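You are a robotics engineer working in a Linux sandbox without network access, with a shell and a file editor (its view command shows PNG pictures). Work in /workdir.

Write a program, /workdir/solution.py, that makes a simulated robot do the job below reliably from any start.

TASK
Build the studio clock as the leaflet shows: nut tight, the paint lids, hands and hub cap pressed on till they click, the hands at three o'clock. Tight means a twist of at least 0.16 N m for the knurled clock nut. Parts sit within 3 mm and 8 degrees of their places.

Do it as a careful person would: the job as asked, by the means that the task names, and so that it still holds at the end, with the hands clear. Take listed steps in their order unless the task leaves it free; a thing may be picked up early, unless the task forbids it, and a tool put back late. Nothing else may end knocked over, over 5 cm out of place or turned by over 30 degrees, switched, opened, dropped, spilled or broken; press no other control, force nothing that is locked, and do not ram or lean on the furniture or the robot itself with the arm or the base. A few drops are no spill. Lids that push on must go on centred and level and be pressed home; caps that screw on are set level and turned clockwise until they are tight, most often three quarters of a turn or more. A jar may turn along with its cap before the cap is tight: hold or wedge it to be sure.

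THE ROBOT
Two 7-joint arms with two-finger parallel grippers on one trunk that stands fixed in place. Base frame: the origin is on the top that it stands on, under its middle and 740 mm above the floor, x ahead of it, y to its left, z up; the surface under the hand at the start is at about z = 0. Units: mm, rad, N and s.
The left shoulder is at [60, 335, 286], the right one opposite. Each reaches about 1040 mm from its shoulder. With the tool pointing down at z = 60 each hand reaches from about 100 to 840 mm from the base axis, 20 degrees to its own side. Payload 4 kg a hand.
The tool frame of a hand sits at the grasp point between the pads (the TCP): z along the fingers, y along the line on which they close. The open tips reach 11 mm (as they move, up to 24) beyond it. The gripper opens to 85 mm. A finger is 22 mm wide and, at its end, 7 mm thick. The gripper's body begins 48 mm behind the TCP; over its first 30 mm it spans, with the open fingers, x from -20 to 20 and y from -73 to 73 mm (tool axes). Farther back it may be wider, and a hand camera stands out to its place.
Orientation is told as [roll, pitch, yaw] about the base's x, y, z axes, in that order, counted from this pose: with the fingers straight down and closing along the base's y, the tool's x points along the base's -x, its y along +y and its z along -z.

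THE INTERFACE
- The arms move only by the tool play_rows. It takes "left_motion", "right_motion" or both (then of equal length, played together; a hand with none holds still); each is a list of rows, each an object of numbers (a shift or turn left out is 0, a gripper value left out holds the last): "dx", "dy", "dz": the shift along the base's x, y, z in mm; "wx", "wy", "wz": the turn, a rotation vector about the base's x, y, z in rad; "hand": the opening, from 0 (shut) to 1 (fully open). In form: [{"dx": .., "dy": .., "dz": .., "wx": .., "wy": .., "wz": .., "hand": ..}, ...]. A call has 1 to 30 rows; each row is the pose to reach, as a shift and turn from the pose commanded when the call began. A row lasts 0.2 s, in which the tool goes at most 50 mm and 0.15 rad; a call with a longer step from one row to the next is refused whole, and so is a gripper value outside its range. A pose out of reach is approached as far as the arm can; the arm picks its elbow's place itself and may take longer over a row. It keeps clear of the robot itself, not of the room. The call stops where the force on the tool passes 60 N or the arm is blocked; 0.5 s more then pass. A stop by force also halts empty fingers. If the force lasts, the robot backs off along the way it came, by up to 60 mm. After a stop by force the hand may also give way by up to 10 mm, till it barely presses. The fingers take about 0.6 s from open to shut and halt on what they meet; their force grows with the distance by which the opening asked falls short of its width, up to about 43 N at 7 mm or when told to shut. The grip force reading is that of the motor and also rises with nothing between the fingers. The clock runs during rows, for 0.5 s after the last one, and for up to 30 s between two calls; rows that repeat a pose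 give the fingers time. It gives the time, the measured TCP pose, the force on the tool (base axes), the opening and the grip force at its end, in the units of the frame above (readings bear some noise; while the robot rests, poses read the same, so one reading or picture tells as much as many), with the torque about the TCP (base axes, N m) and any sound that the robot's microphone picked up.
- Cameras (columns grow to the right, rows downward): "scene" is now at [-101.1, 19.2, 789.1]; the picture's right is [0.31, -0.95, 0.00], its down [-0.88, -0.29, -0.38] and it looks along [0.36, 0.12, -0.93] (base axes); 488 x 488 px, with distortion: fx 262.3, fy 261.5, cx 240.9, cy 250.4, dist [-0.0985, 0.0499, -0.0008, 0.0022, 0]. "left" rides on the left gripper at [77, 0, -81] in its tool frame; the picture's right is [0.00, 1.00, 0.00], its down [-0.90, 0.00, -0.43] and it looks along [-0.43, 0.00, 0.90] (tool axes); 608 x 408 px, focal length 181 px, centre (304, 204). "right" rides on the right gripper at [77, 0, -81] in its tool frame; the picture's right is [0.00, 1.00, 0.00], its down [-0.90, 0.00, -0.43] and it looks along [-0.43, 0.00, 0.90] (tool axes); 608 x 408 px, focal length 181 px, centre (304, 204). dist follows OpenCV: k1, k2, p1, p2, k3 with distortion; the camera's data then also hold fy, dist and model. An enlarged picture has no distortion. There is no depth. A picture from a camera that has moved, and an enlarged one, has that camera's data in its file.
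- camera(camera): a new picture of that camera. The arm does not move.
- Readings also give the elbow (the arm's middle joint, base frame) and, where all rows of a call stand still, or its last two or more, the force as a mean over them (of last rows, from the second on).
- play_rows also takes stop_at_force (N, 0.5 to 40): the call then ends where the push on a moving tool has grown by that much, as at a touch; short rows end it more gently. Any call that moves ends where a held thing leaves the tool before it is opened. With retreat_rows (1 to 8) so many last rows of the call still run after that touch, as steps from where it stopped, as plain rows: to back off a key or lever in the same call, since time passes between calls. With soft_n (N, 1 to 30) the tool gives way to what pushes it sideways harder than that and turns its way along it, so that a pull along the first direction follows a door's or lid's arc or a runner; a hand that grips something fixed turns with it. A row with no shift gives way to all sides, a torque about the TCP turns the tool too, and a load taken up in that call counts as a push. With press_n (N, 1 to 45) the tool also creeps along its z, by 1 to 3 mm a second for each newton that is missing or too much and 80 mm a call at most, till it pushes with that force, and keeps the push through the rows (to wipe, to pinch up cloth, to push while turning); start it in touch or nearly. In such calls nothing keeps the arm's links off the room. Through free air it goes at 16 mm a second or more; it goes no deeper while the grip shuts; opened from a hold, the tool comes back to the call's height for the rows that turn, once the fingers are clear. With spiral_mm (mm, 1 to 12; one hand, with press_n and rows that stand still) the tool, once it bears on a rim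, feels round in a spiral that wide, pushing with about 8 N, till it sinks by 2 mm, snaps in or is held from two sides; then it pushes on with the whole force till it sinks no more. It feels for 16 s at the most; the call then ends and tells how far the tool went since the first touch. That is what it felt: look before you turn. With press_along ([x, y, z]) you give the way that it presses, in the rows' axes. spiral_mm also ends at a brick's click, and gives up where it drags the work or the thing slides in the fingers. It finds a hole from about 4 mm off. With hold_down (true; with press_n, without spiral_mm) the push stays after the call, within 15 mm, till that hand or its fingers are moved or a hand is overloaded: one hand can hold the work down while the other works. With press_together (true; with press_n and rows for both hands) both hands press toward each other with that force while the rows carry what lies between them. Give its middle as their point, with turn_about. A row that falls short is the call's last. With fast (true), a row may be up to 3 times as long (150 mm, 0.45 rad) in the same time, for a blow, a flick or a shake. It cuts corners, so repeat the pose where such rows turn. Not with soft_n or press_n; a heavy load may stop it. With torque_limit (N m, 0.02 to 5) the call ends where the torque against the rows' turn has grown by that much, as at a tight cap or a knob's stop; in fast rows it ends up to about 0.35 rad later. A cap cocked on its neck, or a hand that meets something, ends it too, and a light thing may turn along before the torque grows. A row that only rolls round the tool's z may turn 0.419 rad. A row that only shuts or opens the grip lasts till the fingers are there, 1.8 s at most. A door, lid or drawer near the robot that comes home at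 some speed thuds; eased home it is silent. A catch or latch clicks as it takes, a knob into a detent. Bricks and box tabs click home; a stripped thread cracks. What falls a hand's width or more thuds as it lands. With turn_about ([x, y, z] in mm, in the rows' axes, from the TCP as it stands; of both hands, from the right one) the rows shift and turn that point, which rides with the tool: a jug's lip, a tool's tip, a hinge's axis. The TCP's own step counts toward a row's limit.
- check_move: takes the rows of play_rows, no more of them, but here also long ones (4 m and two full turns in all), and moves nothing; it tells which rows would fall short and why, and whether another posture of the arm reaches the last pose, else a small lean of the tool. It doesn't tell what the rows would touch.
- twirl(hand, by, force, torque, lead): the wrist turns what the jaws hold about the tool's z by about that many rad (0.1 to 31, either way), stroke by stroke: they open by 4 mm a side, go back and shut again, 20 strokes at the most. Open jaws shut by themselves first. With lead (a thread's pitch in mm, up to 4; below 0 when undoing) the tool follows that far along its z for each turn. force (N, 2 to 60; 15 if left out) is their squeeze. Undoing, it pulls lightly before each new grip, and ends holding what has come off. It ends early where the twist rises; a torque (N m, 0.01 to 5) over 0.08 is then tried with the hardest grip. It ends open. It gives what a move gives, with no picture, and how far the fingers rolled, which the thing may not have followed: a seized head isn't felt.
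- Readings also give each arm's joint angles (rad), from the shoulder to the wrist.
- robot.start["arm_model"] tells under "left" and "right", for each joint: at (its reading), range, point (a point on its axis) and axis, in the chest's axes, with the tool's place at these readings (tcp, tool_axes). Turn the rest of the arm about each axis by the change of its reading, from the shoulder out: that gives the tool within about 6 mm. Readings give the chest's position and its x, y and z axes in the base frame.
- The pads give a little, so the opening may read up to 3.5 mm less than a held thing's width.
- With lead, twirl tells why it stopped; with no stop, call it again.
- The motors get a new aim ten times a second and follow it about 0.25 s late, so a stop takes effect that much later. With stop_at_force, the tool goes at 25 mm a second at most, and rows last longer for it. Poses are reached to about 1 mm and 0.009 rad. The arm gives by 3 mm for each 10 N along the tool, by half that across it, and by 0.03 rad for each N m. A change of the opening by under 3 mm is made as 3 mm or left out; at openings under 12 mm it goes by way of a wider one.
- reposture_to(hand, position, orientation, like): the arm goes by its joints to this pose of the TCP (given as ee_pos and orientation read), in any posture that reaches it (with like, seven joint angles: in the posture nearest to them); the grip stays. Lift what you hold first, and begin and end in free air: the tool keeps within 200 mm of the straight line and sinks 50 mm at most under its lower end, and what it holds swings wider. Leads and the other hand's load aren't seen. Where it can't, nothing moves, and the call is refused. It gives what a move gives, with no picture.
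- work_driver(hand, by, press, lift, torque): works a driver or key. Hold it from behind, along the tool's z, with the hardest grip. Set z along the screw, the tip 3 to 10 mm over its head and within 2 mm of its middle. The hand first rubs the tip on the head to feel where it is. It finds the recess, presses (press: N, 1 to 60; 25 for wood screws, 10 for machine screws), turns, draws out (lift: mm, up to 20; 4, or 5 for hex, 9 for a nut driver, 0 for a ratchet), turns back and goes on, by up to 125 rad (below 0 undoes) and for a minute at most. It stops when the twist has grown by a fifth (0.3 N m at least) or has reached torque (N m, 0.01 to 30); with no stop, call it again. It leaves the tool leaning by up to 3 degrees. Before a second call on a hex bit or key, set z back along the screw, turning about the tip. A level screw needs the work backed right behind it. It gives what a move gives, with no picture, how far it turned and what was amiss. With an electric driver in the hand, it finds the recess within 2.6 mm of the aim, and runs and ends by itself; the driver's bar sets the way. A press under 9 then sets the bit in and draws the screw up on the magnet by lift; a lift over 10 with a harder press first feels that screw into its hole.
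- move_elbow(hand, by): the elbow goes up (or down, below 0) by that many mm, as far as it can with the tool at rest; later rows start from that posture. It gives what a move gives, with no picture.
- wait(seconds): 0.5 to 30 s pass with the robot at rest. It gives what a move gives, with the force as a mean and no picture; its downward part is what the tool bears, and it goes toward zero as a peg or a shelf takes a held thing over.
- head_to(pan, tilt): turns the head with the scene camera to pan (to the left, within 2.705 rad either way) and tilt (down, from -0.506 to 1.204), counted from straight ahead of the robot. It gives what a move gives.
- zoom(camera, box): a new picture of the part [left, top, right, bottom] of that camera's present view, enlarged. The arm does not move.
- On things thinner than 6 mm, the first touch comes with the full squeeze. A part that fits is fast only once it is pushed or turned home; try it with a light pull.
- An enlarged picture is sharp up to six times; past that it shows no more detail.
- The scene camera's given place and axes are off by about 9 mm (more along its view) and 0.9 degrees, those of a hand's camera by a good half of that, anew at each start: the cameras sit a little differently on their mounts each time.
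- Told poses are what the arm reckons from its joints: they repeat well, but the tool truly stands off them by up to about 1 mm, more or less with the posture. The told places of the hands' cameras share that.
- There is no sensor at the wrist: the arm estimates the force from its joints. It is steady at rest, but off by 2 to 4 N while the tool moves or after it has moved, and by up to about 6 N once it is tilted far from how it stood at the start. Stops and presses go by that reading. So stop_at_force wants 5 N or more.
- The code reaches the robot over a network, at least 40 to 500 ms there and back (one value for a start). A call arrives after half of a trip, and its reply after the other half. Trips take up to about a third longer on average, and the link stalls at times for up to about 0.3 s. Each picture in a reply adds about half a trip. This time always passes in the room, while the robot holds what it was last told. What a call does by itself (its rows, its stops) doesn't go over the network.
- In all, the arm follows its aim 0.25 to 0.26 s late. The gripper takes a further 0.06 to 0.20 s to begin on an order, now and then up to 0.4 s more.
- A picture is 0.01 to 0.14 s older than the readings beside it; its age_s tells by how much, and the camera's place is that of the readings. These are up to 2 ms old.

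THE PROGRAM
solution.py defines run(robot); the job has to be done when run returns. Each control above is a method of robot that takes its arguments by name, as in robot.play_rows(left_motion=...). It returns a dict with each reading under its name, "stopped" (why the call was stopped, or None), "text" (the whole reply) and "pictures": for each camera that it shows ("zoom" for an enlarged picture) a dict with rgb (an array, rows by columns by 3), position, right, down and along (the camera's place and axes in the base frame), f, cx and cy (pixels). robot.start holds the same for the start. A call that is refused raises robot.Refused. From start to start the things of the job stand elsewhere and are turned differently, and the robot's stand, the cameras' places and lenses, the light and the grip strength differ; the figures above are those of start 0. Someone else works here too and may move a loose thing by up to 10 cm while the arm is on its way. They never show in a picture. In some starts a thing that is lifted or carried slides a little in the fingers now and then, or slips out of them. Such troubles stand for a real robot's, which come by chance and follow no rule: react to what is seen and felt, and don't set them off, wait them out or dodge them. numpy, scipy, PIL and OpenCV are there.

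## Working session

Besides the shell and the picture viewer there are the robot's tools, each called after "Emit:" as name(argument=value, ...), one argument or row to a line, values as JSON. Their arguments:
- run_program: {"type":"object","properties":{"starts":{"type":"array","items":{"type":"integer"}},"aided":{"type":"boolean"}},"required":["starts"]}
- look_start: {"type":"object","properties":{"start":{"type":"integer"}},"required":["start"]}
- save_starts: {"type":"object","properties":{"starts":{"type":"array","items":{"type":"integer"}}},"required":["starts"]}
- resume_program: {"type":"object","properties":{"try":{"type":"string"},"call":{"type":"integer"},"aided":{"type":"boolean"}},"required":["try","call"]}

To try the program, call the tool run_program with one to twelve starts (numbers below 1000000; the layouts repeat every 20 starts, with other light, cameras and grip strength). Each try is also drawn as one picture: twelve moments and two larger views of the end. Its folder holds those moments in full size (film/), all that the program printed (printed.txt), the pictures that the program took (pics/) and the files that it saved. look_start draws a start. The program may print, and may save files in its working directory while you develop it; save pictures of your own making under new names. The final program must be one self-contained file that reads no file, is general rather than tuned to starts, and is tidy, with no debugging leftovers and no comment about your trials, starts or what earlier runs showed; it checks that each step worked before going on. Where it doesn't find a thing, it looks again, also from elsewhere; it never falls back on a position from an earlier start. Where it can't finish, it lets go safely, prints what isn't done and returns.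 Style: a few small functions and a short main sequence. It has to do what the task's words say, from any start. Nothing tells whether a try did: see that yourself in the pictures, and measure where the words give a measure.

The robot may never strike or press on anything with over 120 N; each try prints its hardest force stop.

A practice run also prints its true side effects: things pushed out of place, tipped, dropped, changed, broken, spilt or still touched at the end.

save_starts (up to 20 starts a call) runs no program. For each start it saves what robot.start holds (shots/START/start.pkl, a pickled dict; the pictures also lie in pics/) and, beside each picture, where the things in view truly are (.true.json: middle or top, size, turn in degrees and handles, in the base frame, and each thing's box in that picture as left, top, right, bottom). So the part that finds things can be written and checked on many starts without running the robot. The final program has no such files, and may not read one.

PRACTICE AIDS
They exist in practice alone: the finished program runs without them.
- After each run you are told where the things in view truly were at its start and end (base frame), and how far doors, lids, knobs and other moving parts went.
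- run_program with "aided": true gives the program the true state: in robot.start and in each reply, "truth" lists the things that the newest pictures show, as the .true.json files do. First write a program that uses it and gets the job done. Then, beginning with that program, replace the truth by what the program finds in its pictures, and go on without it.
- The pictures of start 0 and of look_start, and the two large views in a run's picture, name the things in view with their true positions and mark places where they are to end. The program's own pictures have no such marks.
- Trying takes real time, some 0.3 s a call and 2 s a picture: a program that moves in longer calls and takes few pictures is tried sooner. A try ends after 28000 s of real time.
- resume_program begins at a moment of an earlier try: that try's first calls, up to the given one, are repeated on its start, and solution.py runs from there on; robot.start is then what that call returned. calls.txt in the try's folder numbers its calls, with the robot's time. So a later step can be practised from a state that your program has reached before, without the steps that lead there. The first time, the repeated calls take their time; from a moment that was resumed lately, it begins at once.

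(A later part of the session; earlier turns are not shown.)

```bash
cd /workdir && cat src/40_bench.py src/50_planning.py
```

```text
# ---------------------------------------------------------------- what the robot knows of the bench

class Bench:
    def __init__(self, robot):
        self.robot = robot
        self.arms = [Arm(robot, "left"), Arm(robot, "right")]
        self.arm = self.arms[0]     # the arm at work
        self.clock = None           # the clock's frame
        self.shaft = np.zeros(2)    # the shaft's place in that frame
        self.built = []             # the parts that are on the clock
        self.placed = None          # the part that was last let go at its seat
        self.wound = 0.0            # how far the nut has been turned down
        self.seen = {}              # the newest sighting of each loose part
        self.doubts = []            # (part, spot) pairs at which taking the part has failed
        self.misses = []            # stances in which a grip has failed
        self.rail = None            # the pose of the rail that the gasket and the washer lie on
        self.table = None

    def use(self, arm):
        """Clears the way for one arm."""
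        for other in self.arms:
            if other is not arm:
                other.park()
        self.arm = arm
        return arm

    def overlook(self, y):
        """Holds a hand's camera high above the table at this y."""
        arm = self.use(self.arms[0 if y > 100 else 1])
        arm.swing(arm.within(np.array([LANE, y]), 390, 620), 300, arm.sign * PI / 2)
        return arm

    def wide_views(self):
        yield from map(View, self.robot.start["pictures"].values())
        for y in (250, 650, -150):
            yield self.overlook(y).look()

    def find_back(self):
        for view in self.wide_views():
            for score, frame in spot(view, back.marks, 0, [0]):
                if score > 0.75:
                    self.clock = frame
                    return
        raise Trouble("the clock's back is nowhere to be seen")

    def calibrate(self, arm, part):
        """Finds how the hand's camera sits, from views of one thing with the wrist rolled in steps."""
        guess = self.clock if part is back else self.seen[part].frame
        self.use(arm).limber()
        for _ in range(4):
            middle, views, frames = arm.within(xy(guess), 250, 690), [], []
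            for roll in np.linspace(0.6, 5.0, 5):
                stance = stance_at(middle, 75, arm.yaw(middle, roll))
                arm.go(stance, angle=0.39, dwell=2) if views else arm.travel(stance, opening=85)
                views.append(arm.look(guess[:3, 3], part.shape.size / 2 + 45))
                frame = self.glimpse(views[-1], part, guess, [frame[2, 3] for frame in frames[-1:]] or (0, -9, 9, -18, 18))
                if frame is None:
                    break
                frames.append(frame)
            else:
                mount, guess, share = calibrate(views, part.shape, frames)
                if share > 0.55:
                    arm.mount, arm.calibrated = mount, True
                    self.clock = guess if part is back else self.clock
                    return
            found = [Sighting(score, frame, None) for score, frame in spot(arm.look(), part.marks, 0, [0])]
            guess = likeliest(found, guess).frame if found else guess
        raise Trouble(f"the {arm.side} camera could not be calibrated")

    @staticmethod
    def glimpse(view, part, guess, heights):
        """The pose of a thing near a guess, by a camera that is not yet calibrated."""
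        for height in heights:
            found = likeliest(sightings(view, part, height), guess)
            if found and found.score > 0.4 and length(xy(found.frame) - xy(guess)) < 45:
                frame, share = locate(view, part.shape, found.frame, 2, 0.02 * part.keyed, rise=6, tip=0.01)
                if share > 0.55:
                    return frame
        return None

    def survey(self):
        """Looks over the table from above and notes where each loose part lies."""
        loose = [part for part in STEPS if part not in self.built]
        views, found = [], []
        for y in xy(self.clock)[1] + np.array([260, -100, -460]):
            arm = self.overlook(y)
            wide = arm.look()
            tiles = [arm.look(np.array([x, y + side, 0]), 170) for x in (160, 470) for side in (-110, 110)]
            views += [wide, *tiles]
            for part in loose:
                for view in [wide] if part is palette else tiles:
                    found += [(part, seen) for seen in sightings(view, part, part.grounds[0])]
        found.sort(key=lambda pair: -self.belief(*pair))
        self.seen = {}
        for part, seen in found:
            free = all(length(xy(seen.frame) - xy(other.frame)) > 14 for other in self.seen.values())
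            if part not in self.seen and seen.score > 0.2 and free:
                self.seen[part] = seen
        self.align_rings()
        self.table = Table(views, [self.clock] + [self.seen[part].frame for part in [palette] if part in self.seen])

    def belief(self, part, seen):
        """A sighting counts for more where the part lay before, and for less where it has misled."""
        def near(spot):
            return length(xy(seen.frame) - spot) < 14

        doubts = sum(what is part and near(spot) for what, spot in self.doubts)
        known = part in self.seen and near(xy(self.seen[part].frame))
        return seen.score - length(xy(seen.frame) - xy(self.clock)) / 3000 - 0.1 * doubts + 0.2 * known

    def align_rings(self):
        """Notes the rail that the gasket and the washer lie on, and gives them its heading."""
        lying = [self.seen[part] for part in (gasket, washer) if part in self.seen]
        if self.rail is None and len(lying) == 2:
            first, second = (xy(seen.frame) for seen in lying)
            self.rail = pose(*(first + second) / 2, 0, np.arctan2(*(second - first)[::-1]))
        for seen in lying * (self.rail is not None):
            seen.frame = pose(*seen.frame[:3, 3], heading(self.rail))

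    def over_rail(self, points):
        if self.rail is None:
            return np.zeros(len(points), bool)
        return np.all(np.abs(apply(np.linalg.inv(self.rail), points)[:, :2]) < (42, 7), 1)

    def covered(self):
        """Discs, as (spot, radius) pairs, that the clock takes up."""
        discs = ((0, 112), (-105, 85)) if palette in self.built else ((0, 104),)
        return [(xy(self.clock @ pose(x)), radius) for x, radius in discs]

    def grounds(self, part, frame):
        """The heights at which a part may lie there."""
        if part is not palette and any(length(xy(frame) - spot) < radius - 16 for spot, radius in self.covered()):
            return (29 if palette in self.built else 20,)
        return part.grounds

    def room(self, points, spared=None):
        """How far these points are from all that lies on the table, or from all but what is spared."""
        taken = [(xy(seen.frame), min(part.shape.size, 40)) for part, seen in self.seen.items()]
        return self.table.room(points, taken if spared else taken + self.covered(), spared or [])

    def sight_clock(self, arm, hiding=(), turn=0.06):
        """Measures the clock's pose, and follows it if it was moved."""
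        for _ in range(2):
            view = arm.look(self.clock[:3, 3] + (0, 0, 25), 85)
            view.blockers += hiding
            frame, share = locate(view, face([*self.built, self.placed]), self.clock, 5, turn, rise=1.5, tip=0.005)
            if share > 0.45:
                self.clock = pose(*frame[:3, 3], heading(frame))
                return
            self.seek_clock(arm.look())
        raise Trouble("the clock is not where it was")

    def seek_clock(self, view):
        """Looks for the clock anywhere in a wide picture; tells whether it was found."""
        for whole in [back] * (palette not in self.built) + [palette] * (gasket in self.built):
            shape, unseat = face([*self.built, whole]), np.linalg.inv(whole.seat)
            guesses = [frame @ unseat for _, frame in spot(view, whole.marks, whole.seat[2, 3], angles(whole.yaws))]
            fits = [locate(view, shape, guess, 16, PI if whole is back else 0.27, rise=1.5)
                    for guess in [self.clock, *guesses] if length(xy(guess) - xy(self.clock)) < 150]
            frame, share = max(fits, key=lambda fit: fit[1])
            if share > 0.55:
                if whole is palette:
                    frame = right_way_round(view, frame @ whole.seat, heading(self.clock)) @ unseat
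                    self.placed = self.placed if palette in self.built else palette
                self.clock = frame
                return True
        return False

    def find_clock(self):
        """Looks for the clock from high above."""
        if not any(self.seek_clock(self.overlook(xy(self.clock)[1] + side).look()) for side in (0, 200, -200)):
            raise Trouble("the clock is nowhere to be seen")

    def sight_shaft(self, arm):
        """Measures where the shaft stands, for the movement has play in its pocket."""
        middle = xy(self.clock)
        self.use(arm).limber()
        yaw = np.clip(arm.stance[3], *sorted(arm.yaw(middle, roll) for roll in (0.6, 5)))
        arm.travel(stance_at(arm.within(middle, 240, 705), 80, yaw), opening=45)
        self.sight_clock(arm)
        guess = self.clock @ pose(*self.shaft, 4)
        frame, share = locate(arm.look(guess[:3, 3] + (0, 0, 50), 15), Shape(SHAFT[1:]), guess, 2.5)
        if share > 0.4:
            self.shaft = xy(np.linalg.inv(self.clock) @ frame)

    def seat(self, part):
        """Where a part belongs."""
        on_shaft = part is not movement and part not in lids
        return self.clock @ pose(*self.shaft * on_shaft * (0.5 if part is palette else 1)) @ part.seat


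# ---------------------------------------------------------------- choosing grips

TILTS = (0.0, 0.1, -0.1, 0.2, -0.2, 0.32, -0.32, 0.45)


@dataclass
class Plan:
    cost: float
    arm: Arm
    pick: np.ndarray
    put: np.ndarray
    final: bool = True      # false if the part is only taken to a spare place


def awkwardness(bench, arm, stance):
    gap = bench.table.clearance(apply(tool(stance), BODY)).min()
    return arm.strain(stance) + max(0, 25 - gap) / 5


def stance_through(arm, point, z, yaw, tilt):
    """The stance at this height in which the tool's axis runs through a point."""
    spot = point[:2] - direction(yaw) * np.tan(tilt) * (point[2] - z - 11 * abs(np.sin(tilt)))
    return arm.stance_for(tool(stance_at(spot, z, yaw, tilt)))


def grips(part, frame):
    """The turns at which a part can be gripped; a ring that lies on the rail is taken across it."""
    return (0, PI) if part in (gasket, washer) and frame[2, 3] > 12 else part.grips


def pick_stance(arm, part, frame, grip, tilt):
    """The stance for gripping an upright part."""
    ground = frame[2, 3]
    z = ground + (part.tip if ground > 12 or part is movement else max(part.tip, 0.4))
    return stance_through(arm, apply(frame @ pose(yaw=grip), part.middle), z, heading(frame) + grip, tilt)


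def footing(bench, part, seen, stance):
    """The share of the ground under the open fingers that something else takes up."""
    reach = part.gape / 2 + np.array([3, 8, 13, 18])
    points = apply(pose(*stance[:2], seen.frame[2, 3] + 4, stance[3]), box((-13, -7, 0, 7, 13), np.r_[reach, -reach], [0]))
    above_strip = stance[2] > 8.5 or seen.frame[2, 3] > 4
    return 1 - np.mean(seen.view.has(GROUND + " brown" if above_strip else "table", points) * ~bench.over_rail(points))


def pick_cost(bench, arm, part, seen, pick):
    failures = sum(np.all(np.abs(pick - miss) < (4, 4, 4, 0.3, 0.05)) for miss in bench.misses)
    return (awkwardness(bench, arm, pick) + 8 * footing(bench, part, seen, pick) * (part is not palette) + failures
            + (0.5 if arm.parked else 0.1 * abs(pick[3] - arm.stance[3])))


def overhang(grip):
    """The cost of holding the palette by two wells that are far from its heavy end."""
    return 0.6 * (grip - PI) ** 2


def crowding(bench, part, stance):
    """How far the opening fingers would come too near to the lids that are in place."""
    others = [bench.seat(other)[:3, 3] for other in lids if other in bench.built]
    local = np.abs(apply(np.linalg.inv(tool(stance)), np.reshape(others, (-1, 3))))[:, :2]
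    return np.maximum(0, 15 - length(np.maximum(local - (13, part.gape / 2 + 15), 0))).sum() * (part in lids)


def best_put(bench, arm, part, hold, goal, free):
    """The least awkward stance that brings a held part to the goal, with its cost; free leaves its turn open."""
    stances = [arm.stance_for(goal @ pose(yaw=yaw) @ np.linalg.inv(hold)) for yaw in angles(24 if free else 1)]
    costs = [awkwardness(bench, arm, stance) + crowding(bench, part, stance) / 2 for stance in stances]
    return min(costs), stances[np.argmin(costs)]


def plans(bench, part, seen, goal, free, fuss):
    """Ways for one arm to take a part to the goal, the best first; fuss is the cost of tilting the tool."""
    found, turns = [], grips(part, seen.frame)
    for arm in bench.arms:
        for tilt in TILTS[:1] if part is palette else TILTS:
            picks = [pick_stance(arm, part, seen.frame, grip, tilt) for grip in turns]
            costs = [pick_cost(bench, arm, part, seen, pick) + overhang(grip) * (part is palette)
                     for pick, grip in zip(picks, turns)]
            for index in np.argsort(costs)[:7 if part is palette else 2]:
                if costs[index] < 12:
                    hold = np.linalg.inv(tool(picks[index])) @ seen.frame
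                    cost, put = best_put(bench, arm, part, hold, goal, free)
                    found.append(Plan(costs[index] + cost + fuss * abs(put[4]), arm, picks[index], put))
    return sorted(found, key=lambda plan: plan.cost)


def stance_over(bench, part):
    """The arm, and its stance in the air, with which to work on a part that is at its seat."""
    def cost(arm, stance):
        return (awkwardness(bench, arm, stance) + crowding(bench, part, stance) / 2 + part.fuss * abs(stance[4])
                + (1 if arm is not bench.arm else 0.3 * abs(stance[3] - arm.stance[3])))

    seat = bench.seat(part)
    yaws = heading(seat) + np.array(part.grips) if part.keyed else bench.arm.stance[3] + angles(24)
    options = [(arm, arm.stance_for(tool(stance_at(xy(seat), CARRY - 8, yaw, tilt))))
               for arm in bench.arms for yaw in yaws for tilt in (TILTS[:1] if part is nut else TILTS)]
    return min(options, key=lambda option: cost(*option))


def spare_place(bench, near, room):
    """A place on the table with this much room around it that both arms reach with ease."""
    spots = box(np.arange(130, 460, 15), np.arange(-300, 301, 15), [0])
    costs = 3 * outside(bench.room(spots), room, np.inf) + length(spots[:, :2] - xy(near)) / 10
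    for arm in bench.arms:
        costs += outside(length(spots[:, :2] - arm.shoulder), 270, 660)
    return pose(*spots[costs.argmin()])


def relays(bench, part):
    """Ways to take a part to a spare place, with the cost of fitting it from there."""
    if part in (gasket, washer, palette):
        return []
    seen = bench.seen[part]
    spare = spare_place(bench, seen.frame, part.shape.size + 35)
    stops = [Sighting(1, spare @ pose(yaw=yaw), seen.view) for yaw in angles(4 if part.keyed else 1)]
    onward = [plan.cost for stop in stops for plan in plans(bench, part, stop, bench.seat(part), not part.keyed, part.fuss)]
    return [replace(plan, cost=plan.cost + min(onward, default=99) + 1, final=False)
            for plan in plans(bench, part, seen, spare, True, 1)]


def first_in_reach(bench, options):
    for plan in sorted(options, key=lambda plan: plan.cost)[:16]:
        arm = bench.use(plan.arm)
        arm.limber()
        if arm.reaches(*arm.route(arm.stance, plan.pick), plan.pick, *arm.route(plan.pick, plan.put), plan.put):
            return plan
    return None


def choose(bench, part):
    """The best plan that an arm can carry out, by way of a spare place if that is easier."""
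    direct = plans(bench, part, bench.seen[part], bench.seat(part), not part.keyed, part.fuss)
    easy = [plan for plan in direct if plan.cost < 2.5][:6]
    plan = first_in_reach(bench, easy) or first_in_reach(bench, direct[len(easy):][:10] + relays(bench, part))
    if plan is None:
        raise Trouble(f"no arm reaches the {part.name}")
    return plan


def tipped_picks(bench, part, frame):
    """Ways to grip a part that leans or lies, as (cost, arm, stance, turn about the closing line that would right it)."""
    axis, found = frame[:3, 2], []
    yaws = heading(frame) + np.array(part.grips) if part.keyed else np.arctan2(axis[1], axis[0]) + angles(4)
    for arm, yaw, tilt, aside in itertools.product(bench.arms, yaws, np.linspace(-1, 1, 11), (0, 5, -5)):
        point = apply(frame, part.middle) + aside * np.r_[direction(yaw), 0]
        pick = stance_through(arm, point, max(part.shape.foot(frame), 0) + 0.6, yaw, tilt)
        skew = abs(axis[:2] @ direction(yaw + PI / 2))
        turn = np.clip(np.arctan2(axis[:2] @ direction(yaw), axis[2]), -1.4, 1.4) * (skew < 0.7)
        x, _, z = apply(np.linalg.inv(tool(pick)) @ frame, part.shape.centre)
        cost = (pick_cost(bench, arm, part, bench.seen[part], pick) + 0.6 * outside(x, -6, 6) + 0.6 * outside(z, 0, 22)
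                + 0.5 * abs(tilt) + 5 * outside(tilt - turn, -0.55, 1.0) + 1.5 * (lean(frame) - abs(turn))
                + 30 * skew * (1 - skew) + abs(aside) / 20)
        found.append((cost, arm, pick, turn))
    return sorted(found, key=lambda option: option[0])


def choose_righting(bench, part, frame):
    """The best plan for taking a part that leans or lies to a spare place, turning it toward upright on the way."""
    spare, options = spare_place(bench, frame, 85), []
    for cost, arm, pick, turn in tipped_picks(bench, part, frame)[:12]:
        hold, puts = np.linalg.inv(tool(pick)) @ frame, []
        for yaw in angles(12):
            goal = part.shape.resting(tool(stance_at((0, 0), 0, yaw, pick[4] - turn)) @ hold, xy(spare), 0)
            put = arm.stance_for(goal @ np.linalg.inv(hold))
            body = apply(tool(put), BODY)
            cramped = outside(bench.room(body), 15, np.inf) @ (body[:, 2] < 55) / 30
            puts.append(Plan(cost + awkwardness(bench, arm, put) + cramped + 0.1 * abs(put[3] - pick[3]), arm, pick, put, False))
        options += sorted(puts, key=lambda plan: plan.cost)[:3]
    plan = first_in_reach(bench, options)
    if plan is None:
        raise Trouble(f"no arm can stand the {part.name} up")
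    return plan


def best_clock_pose(bench):
    """A pose for the back, near its present one, that leaves room for the palette and is well in reach."""
    board = np.vstack([circle(113, 0, count=24), box((-110, -135, -160, -185), (-75, -45, -15, 15, 45, 70, 90), [0])])
    shifts = np.vstack([[0, 0], 20 * direction(angles(8)), 40 * direction(angles(12))])
    frames = np.array([pose(*xy(bench.clock) + shift, 0, heading(bench.clock) + turn) for shift in shifts for turn in angles(36)])
    room = bench.room(np.array([apply(frame, board) for frame in frames]), [(xy(bench.clock), 122)])
    source = bench.seen[palette].frame
    lifter = min(bench.arms, key=lambda arm: length(xy(source) - arm.shoulder))

    def strains(frame):
        return np.array([lifter.strain(pick_stance(lifter, palette, frame, grip, 0)) for grip in palette.grips])

    def cost(frame):
        reach = min(outside(length(xy(frame) - arm.shoulder), 245, 690) for arm in bench.arms)
        changed = length(xy(frame) - xy(bench.clock)) / 40 + 0.3 * abs(wrap(heading(frame) - heading(bench.clock)))
        return reach / 8 + changed + min(lifting + strains(frame)) + 0.3 * abs(wrap(heading(frame) - heading(source)))

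    lifting = strains(source) + overhang(np.array(palette.grips))
    cramped = np.maximum(0, 14 - room).sum(1) / 10
    return frames[min(np.flatnonzero(cramped < cramped.min() + 4), key=lambda index: cramped[index] + cost(frames[index]))]
```

```bash
cd /workdir && cat src/60_handling.py src/70_fitting.py
```

```text
# ---------------------------------------------------------------- taking and bringing

def refind(bench, arm, part):
    """Looks for a part near where it was last seen."""
    last = bench.seen[part].frame
    for radius in (part.shape.size + 60, 400):
        view = arm.look(last[:3, 3], radius)
        found = likeliest(sightings(view, part, last[2, 3], last), last)
        if found and found.score > 0.4 and length(xy(found.frame) - xy(last)) < 135:
            grounds = bench.grounds(part, found.frame)
            if min(abs(found.frame[2, 3] - ground) for ground in grounds) > 10:
                found.frame = at_level(view, found.frame, grounds[0])
            if not part.keyed:
                found.frame = pose(*found.frame[:3, 3], heading(last))
            bench.seen[part] = found
            return True
    return False


def measure(bench, arm, part):
    """The pose of a part under the hand, from the sighting from above and a close picture."""
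    seen = bench.seen[part]
    views = [seen.view, arm.look(apply(seen.frame, (0, 0, 6)), part.shape.size + 8)]
    close, share = locate(views[1], part.shape, seen.frame, 6, 0.04 * part.keyed, rise=4)
    z, grounds = crossing(views, [seen.frame[:3, 3], close[:3, 3]])[2], bench.grounds(part, seen.frame)
    if part.leans and share - stray(z, grounds) < 0.65:
        frame, score = tumbled(views, part, seen.frame, grounds)
        if score > max(0.4, share - 0.1) and lean(frame) > 0.7 * part.leans[0]:
            return frame
    if share < 0.4:
        raise Trouble(f"the {part.name} is not where it was")
    ground = min(grounds, key=lambda ground: abs(ground - z))
    return at_level(views[1], close, np.clip(z, ground - 1.3, ground + 1.3))


def look_down(bench, arm, part, plan):
    """Holds the camera nearly straight above a part, or so that all of the palette is in view."""
    yaws, middle = plan.pick[3] + wrap(angles(12)), xy(bench.seen[part].frame)
    reaches = (20, 0) if part is palette else (80, 50)
    stances = [stance_at(middle + reach * direction(yaw), CARRY, yaw) for yaw in yaws for reach in reaches]
    costs = [awkwardness(bench, arm, stance) + 0.4 * abs(stance[3] - plan.pick[3]) for stance in stances]
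    arm.travel(stances[np.argmin(costs + np.tile([0, 0.5], len(yaws)))], opening=85)


def approach(bench, part):
    """Finds the part afresh from above with the arm that is to take it; gives that arm's plan."""
    plan = choose(bench, part)
    for _ in range(4):
        arm = plan.arm
        if not arm.calibrated:
            loose = [lid for lid in lids if lid in bench.seen]
            bench.calibrate(arm, min(loose, key=lambda lid: abs(length(xy(bench.seen[lid].frame) - arm.shoulder) - 470)))
        if part is palette:
            bench.sight_shaft(arm)
        look_down(bench, arm, part, plan)
        before = bench.seen[part].frame
        if not refind(bench, arm, part):
            bench.doubts.append((part, xy(bench.seen.pop(part).frame)))
            raise Trouble(f"the {part.name} is not where it was")
        plan = choose(bench, part)
        if plan.arm is arm and length(xy(bench.seen[part].frame) - xy(before)) < 20:
            return plan
    raise Trouble(f"the {part.name} does not stay in its place")


def take(bench, part):
    """Measures a part from close by and grips it; gives the plan for carrying it."""
    plan = approach(bench, part)
    arm, opening = plan.arm, part.gape + (0 if part is palette else 5)
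    arm.travel(raised(plan.pick, 45 if part is movement else 32), opening=opening)
    frame = measure(bench, arm, part)
    if lean(frame) > 0.1:
        plan = choose_righting(bench, part, frame)
        arm, pick = plan.arm, plan.pick
        arm.travel(raised(pick, 32), opening=opening)
    else:
        bench.seen[part].frame = frame
        grip = min(grips(part, frame), key=lambda grip: abs(wrap(heading(frame) + grip - plan.pick[3])))
        pick = pick_stance(arm, part, frame, grip, plan.pick[4])
        arm.go(at_height(pick, arm.stance[2]))
    bench.misses.append(pick)
    if arm.lower(pick) > (5 if lean(frame) > 0.1 else 1.5):
        raise Trouble(f"the fingers found no room beside the {part.name}")
    arm.grip(part.squeeze)
    if not holds(arm, part):
        raise Trouble(f"the {part.name} is not between the fingers")
    bench.misses.pop()
    arm.load, arm.source = np.linalg.inv(arm.now) @ frame, pick
    arm.load[1, 3] -= apply(arm.load, part.shape.centre)[1]
    return plan


def holds(arm, part):
    return abs(arm.opening - part.width) < 3.5


def check_hold(arm, part):
    """The pose of a held part in the tool's frame, as the camera shows it."""
    expected, shape = arm.now @ arm.load, SQUEEZED_GASKET if part is gasket else part.shape
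    view = arm.look(apply(expected, (0, 0, 6)), shape.size + 8)
    loose = {"rise": 3, "tip": 0.05} if part is palette else {}
    frame, share = locate(view, shape, expected, 3, 0.15 * part.keyed, **loose)
    slid, slid_share = locate_held(view, shape, expected, arm.now, 0.25 * (part in (movement, palette)))
    sunk, tipped = expected[2, 3] - slid[2, 3], lean(np.linalg.inv(expected) @ slid)
    if sunk > 1.7 and slid_share > share - 0.1 or tipped > 0.06 and slid_share > share + 0.1:
        frame, share = slid, slid_share
    if share < 0.3 or not holds(arm, part):
        raise Trouble(f"the {part.name} has slipped in the fingers")
    return np.linalg.inv(arm.now) @ frame


def still_holds(arm, part):
    """The soft gasket does not show in the fingers' opening, so it is looked for."""
    with suppress(Trouble):
        return holds(arm, part) and (part is not gasket or check_hold(arm, part) is not None)
    return False


def hover(bench, arm, part):
    """Brings a held part above its seat; gives the stance that would seat it."""
    for _ in range(4):
        _, put = best_put(bench, arm, part, arm.load, bench.seat(part), not part.keyed)
        arm.travel(raised(put, 76 - part.seat[2, 3] - min(part.tip, 0)))
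        arm.load = check_hold(arm, part)
        held = arm.now @ arm.load
        if part is not palette:
            bench.sight_clock(arm, [apply(held, points) for points in part.shape.solids or [part.shape.points]])
        seat = bench.seat(part)
        shift = seat[:3, 3] - held[:3, 3]
        turn = wrap(heading(seat) - heading(held)) * part.keyed
        if length(shift[:2]) < 6 and abs(turn) < 0.2 and lean(held) < 0.04:
            return stance_of(pose(*seat[:3, 3], turn) @ pose(*-held[:3, 3]) @ arm.now, arm.stance[3])
    raise Trouble(f"the {part.name} does not stay over its seat")


def set_down(bench, arm, part, put):
    """Stands a held part on the ground below a stance."""
    put = at_height(put, max(put[2], -1))
    arm.travel(raised(put, 15))
    arm.lower(put, 7)
    frame = arm.now @ arm.load
    spot = apply(frame, part.shape.centre)
    ground = min(bench.grounds(part, frame), key=lambda ground: abs(ground - part.shape.foot(frame)))
    bench.seen[part].frame = pose(*spot[:2], ground, heading(frame))
    let_go(arm, part)


def let_go(arm, part):
    arm.grip(part.gape)
    arm.load = None
    arm.go(at_height(arm.stance, CARRY))


def insert(arm, part, put, short, clear=lambda: True):
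    """Lowers a held part to so far short of its seat; where it bears on a rim, it is lifted and tried a little aside.

    Gives the stance that seats it."""
    for offset in np.vstack([[0, 0], 0.9 * direction(angles(5) * 2), 1.7 * direction(angles(7) * 3)]):
        aim = stance_at(put[:2] + offset, *put[2:])
        arm.go(at_height(aim, arm.stance[2]), dwell=3)
        if arm.lower(raised(aim, short)) < 1.8 and clear():
            return aim
        arm.go(at_height(aim, arm.height() + 5))
    raise Trouble(f"the {part.name} does not go in")


def offset(bench, arm, part):
    """How far a part is shifted and turned from its place, as the empty hand's camera shows it."""
    if part is palette:
        arm.go(stance_at(xy(bench.clock), CARRY, *arm.stance[3:]))
    bench.sight_clock(arm)
    seat = bench.seat(part)
    view = arm.look(apply(seat, (0, 0, 6)), part.shape.size + 8)
    frame, share = locate(view, SUNK_MOVEMENT if part is movement else part.shape, seat, 5, 0.3 * part.keyed)
    return length(xy(frame) - xy(seat)) if share > 0.25 else np.inf, wrap(heading(frame) - heading(seat)) * part.keyed


def sits(bench, arm, part):
    shift, turn = offset(bench, arm, part)
    return shift < (2.4 if part is movement else 1.6) and abs(turn) < (0.125 if part in hands else 0.09)

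# ---------------------------------------------------------------- fitting the parts

def place_movement(bench, arm, part, put):
    arm.lower(insert(arm, part, put, 7), 6)


def place_gasket(bench, arm, part, put):
    """The gasket is tight on the thread; it is started in the grip."""
    insert(arm, part, put, 25)
    arm.press(14, rows=5)
    arm.ease()


def place_palette(bench, arm, part, put):
    """The palette hides the clock and tips in the fingers where it bears on something, so it is watched on the way down."""
    def level():
        return lean(np.linalg.inv(arm.load) @ check_hold(arm, part)) < 0.016

    for short in (39, 17, 4):
        put = insert(arm, part, put, short, level)
    arm.lower(put, 6)


def place_washer(bench, arm, part, put):
    """The finger tips reach below the washer, so it slides the last bit by itself."""
    insert(arm, part, put, 4.5)


def place_nut(bench, arm, part, put):
    """Sets the nut on the thread and gives it a first turn."""
    insert(arm, part, put, 7)
    arm.press(6, rows=4)
    bench.wound = 0.0
    wind(bench, arm, PI)


def place_snap(bench, arm, part, put):
    """Lids and cap are first pressed in the grip; a hand only lightly, for its hub turns when the pads slide on it."""
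    insert(arm, part, put, 2)
    for force in [7] if part in hands else [17, 25]:
        if not arm.clicked:
            arm.press(force)
    arm.ease()


def come_over(bench, part, opening):
    """Holds the empty hand above a part that is at its seat."""
    arm, stance = stance_over(bench, part)
    bench.use(arm).limber()
    arm.travel(stance, opening=part.gape)
    bench.sight_clock(arm)
    yaw, tilt = stance[3:]
    spot = xy(bench.seat(part)) - 8 * np.sign(tilt) * direction(yaw)
    arm.go(stance_at(spot, *stance[2:]), opening=opening, dwell=4)
    return arm


def tamp(bench, part, top, opening, home):
    """Presses on a part's top with the finger tips, ever harder, till it is home."""
    arm = come_over(bench, part, opening)
    above = arm.stance
    arm.lower(at_height(above, top))
    for force in (22, 30, 37, 45, 45):
        arm.press(force, rows=10)
        if done := home(arm):
            break
    arm.ease()
    arm.grip(opening + 12)
    arm.go(above)
    arm.grip(40)
    if not done:
        raise Trouble(f"the {part.name} does not go home")


def push_gasket(bench, part):
    tamp(bench, part, 33, 14, lambda arm: arm.height() < 23.5)


def clicked(bench):
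    return any(arm.clicked for arm in bench.arms)


def push_snap(bench, part):
    if not clicked(bench):
        top = bench.seat(part)[2, 3] + (25 if part in lids else 14)
        tamp(bench, part, top, {hour_hand: 9.5, minute_hand: 8}.get(part, 0), lambda arm: arm.clicked)


def set_hand(bench, part):
    """Sets a hand right by its hub while it still turns on the shaft, and then presses it home."""
    for _ in range(3):
        shift, turn = offset(bench, bench.arm, part)
        if clicked(bench) or abs(turn) < 0.04 or shift > 2:
            break
        arm = come_over(bench, part, part.gape)
        pick = stance_through(arm, apply(bench.seat(part), part.middle), part.seat[2, 3] + 2.5, *arm.stance[3:])
        pick[3] += turn
        arm.go(at_height(pick, arm.stance[2]))
        if arm.lower(pick) < 1.5:
            arm.grip(0)
            arm.go(pick - (0, 0, 0, turn, 0), dwell=3)
        let_go(arm, part)
    push_snap(bench, part)


def stroke_end(arm):
    """The yaw at which a clockwise stroke of the wrist ends."""
    return min(arm.yaw(arm.stance, roll) for roll in (0.45, 0.45 + 1.5 * PI))


def wind(bench, arm, angle, **options):
    """Turns the gripped nut clockwise by this angle, or as far as the wrist goes."""
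    before = arm.stance[3]
    arm.roll_to(max(before - angle, min(stroke_end(arm), before)), dwell=2, **options)
    bench.wound += before - arm.stance[3]


def wind_home(bench, arm):
    """Turns the nut in small steps through the rest of a stroke; tells whether it got tight.

    The torque's reading is rough. Surer signs are that the whole clock turns along or that the fingers ride up on the nut's
    corners; either takes 0.2 N m. The last steps are made while pressing the clock down, which gives some margin."""
    narrowest = arm.opening
    bench.sight_clock(arm, turn=0.25)
    while arm.stance[3] > stroke_end(arm) + 0.5:
        before, narrowest = heading(bench.clock), min(narrowest, arm.opening)
        wind(bench, arm, 0.2)
        bench.sight_clock(arm, turn=0.2)
        if wrap(before - heading(bench.clock)) > 0.07 or arm.opening > narrowest + 0.9:
            for _ in range(2):
                wind(bench, arm, 0.17, press_n=6)
                bench.sight_clock(arm, turn=0.2)
            arm.ease()
            return True
    return False


def tighten(bench, part):
    """Turns the nut down, stroke by stroke; it begins to bear after about six turns."""
    arm = come_over(bench, part, part.gape)
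    middle = arm.stance[:2]
    for _ in range(12):
        arm.roll_to(stroke_end(arm) + 1.5 * PI)
        if arm.lower(stance_at(middle, 34, arm.stance[3])) > 2:
            raise Trouble("the fingers found no room beside the nut")
        arm.grip(0)
        if not holds(arm, part):
            raise Trouble("the nut is not between the fingers")
        if bench.wound < 33:
            wind(bench, arm, 33 - bench.wound, torque_limit=0.55)
        if wind_home(bench, arm):
            let_go(arm, part)
            bench.find_clock()
            return come_over(bench, part, part.gape)
        arm.grip(part.gape)
    raise Trouble("the nut does not tighten")


def face_clock(bench):
    """Turns the back by its movement so that the palette will have room."""
    goal = best_clock_pose(bench)
    for _ in range(4):
        turn = wrap(heading(goal) - heading(bench.clock))
        if abs(turn) < 0.1 and length(xy(goal) - xy(bench.clock)) < 8:
            return
        step = pose(*xy(goal), 0, heading(bench.clock) + np.clip(turn, -1.7, 1.7)) @ movement.seat
        options = []
        for arm in bench.arms:
            for grip, tilt in itertools.product(movement.grips, TILTS):
                pick = pick_stance(arm, movement, bench.seat(movement), grip, tilt)
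                put = stance_of(step @ np.linalg.inv(bench.seat(movement)) @ tool(pick), pick[3])
                options.append(Plan(arm.strain(pick) + arm.strain(put) + 5 * abs(tilt) + arm.parked / 2, arm, pick, put))
        plan = min(options, key=lambda plan: plan.cost)
        arm, before = bench.use(plan.arm), bench.clock
        arm.limber()
        arm.travel(at_height(plan.pick, 70), opening=movement.gape)
        bench.sight_clock(arm)
        if length(xy(bench.clock) - xy(before)) > 10:
            goal = best_clock_pose(bench)
            continue
        pick = stance_of(bench.clock @ np.linalg.inv(before) @ tool(plan.pick), plan.pick[3])
        arm.go(at_height(pick, 70))
        if arm.lower(raised(pick, 1)) < 2:
            arm.grip(0)
            held = np.linalg.inv(arm.now) @ bench.clock
            arm.move(at_height(plan.put, arm.stance[2]), step=10, dwell=2)
            bench.clock = pose(*xy(arm.now @ held), 0, heading(arm.now @ held))
        let_go(arm, movement)
        bench.sight_clock(arm)


PLACE = {movement: place_movement, gasket: place_gasket, palette: place_palette, washer: place_washer, nut: place_nut}
SECURE = {gasket: push_gasket, nut: tighten} | dict.fromkeys([*lids, cap], push_snap) | dict.fromkeys(hands, set_hand)


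# ---------------------------------------------------------------- the job

def bring(bench, part):
    """Takes a part to its seat, or to a spare place from which it is easier to fit."""
    if part is palette:
        face_clock(bench)
    plan = take(bench, part)
    arm = plan.arm
    if not plan.final:
        set_down(bench, arm, part, raised(plan.put, -1))
        return
    PLACE.get(part, place_snap)(bench, arm, part, hover(bench, arm, part))
    del bench.seen[part]
    bench.placed = part
    let_go(arm, part)


def look_for(bench, part):
    """Finds a part that was lost from sight, at its seat or on the table."""
    bench.find_clock()
    arm, stance = stance_over(bench, part)
    bench.use(arm).limber()
    arm.travel(at_height(stance, CARRY), opening=85)
    if sits(bench, arm, part):
        bench.placed = part
        return
    bench.survey()
    if part not in bench.seen:
        raise Trouble(f"the {part.name} is nowhere to be seen")


def attempt(bench, part):
    if part not in bench.seen:
        look_for(bench, part)
    for _ in range(6):
        if bench.placed is not part:
            bring(bench, part)
    if bench.placed is part and part in SECURE:
        SECURE[part](bench, part)
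    if bench.placed is not part or not sits(bench, bench.arm, part):
        raise Trouble(f"the {part.name} does not sit in its place")
    bench.built.append(part)


def recover(bench, part):
    """Empties the hand safely after a try that failed."""
    arm, bench.placed = bench.arm, None
    if arm.load is not None and still_holds(arm, part):
        set_down(bench, arm, part, arm.source)
        bench.find_clock()
        return
    if arm.load is not None:
        bench.seen.pop(part, None)
    if arm.stance[2] < 70:
        arm.grip(max(arm.opening + 4, part.gape) if arm.opening < 60 else arm.opening)
    arm.load = None
    arm.move(at_height(arm.stance, max(arm.stance[2], CARRY)))


def mount(bench, part, tries=6):
    """Fits one part; after a mishap it looks where the part has got to and tries again."""
    for arm in bench.arms:
        arm.clicked = False
    for left in reversed(range(tries)):
        try:
            attempt(bench, part)
            break
        except (Trouble, bench.robot.Refused):
            with suppress(Trouble, bench.robot.Refused):
                recover(bench, part)
            if not left:
                raise
    if part in (movement, palette, lids[-1]):
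        bench.sight_shaft(bench.arm)


def prepare(bench):
    """Finds the back, calibrates the hands' cameras on it and looks the table over."""
    for arm in bench.arms:
        arm.go(at_height(arm.stance, 310))
    bench.find_back()
    for arm in bench.arms:
        if length(xy(bench.clock) - arm.shoulder) < 790:
            bench.calibrate(arm, back)
    bench.survey()


def inspect(bench):
    """Looks the finished clock over; gives the parts that have left their places."""
    return [part for part in (*hands, cap) if not sits(bench, bench.arm, part)]


def withdraw(bench):
    """Opens the hands and takes them clear of the work."""
    for arm in sorted(bench.arms, key=lambda arm: arm is not bench.arm):
        with suppress(Trouble, bench.robot.Refused):
            if arm.load is not None:
                arm.lower(at_height(arm.stance, 0))
                arm.grip(min(arm.opening + 9, 85))
            arm.park()


def run(robot):
    bench = Bench(robot)
    try:
        prepare(bench)
        for part in STEPS:
            mount(bench, part)
        for part in inspect(bench):
            print(f"The {part.name} does not seem to be in its place.")
    except (Trouble, robot.Refused) as trouble:
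        print(f"Stopped: {trouble}. Not fitted:", ", ".join(part.name for part in STEPS if part not in bench.built))
    withdraw(bench)
```

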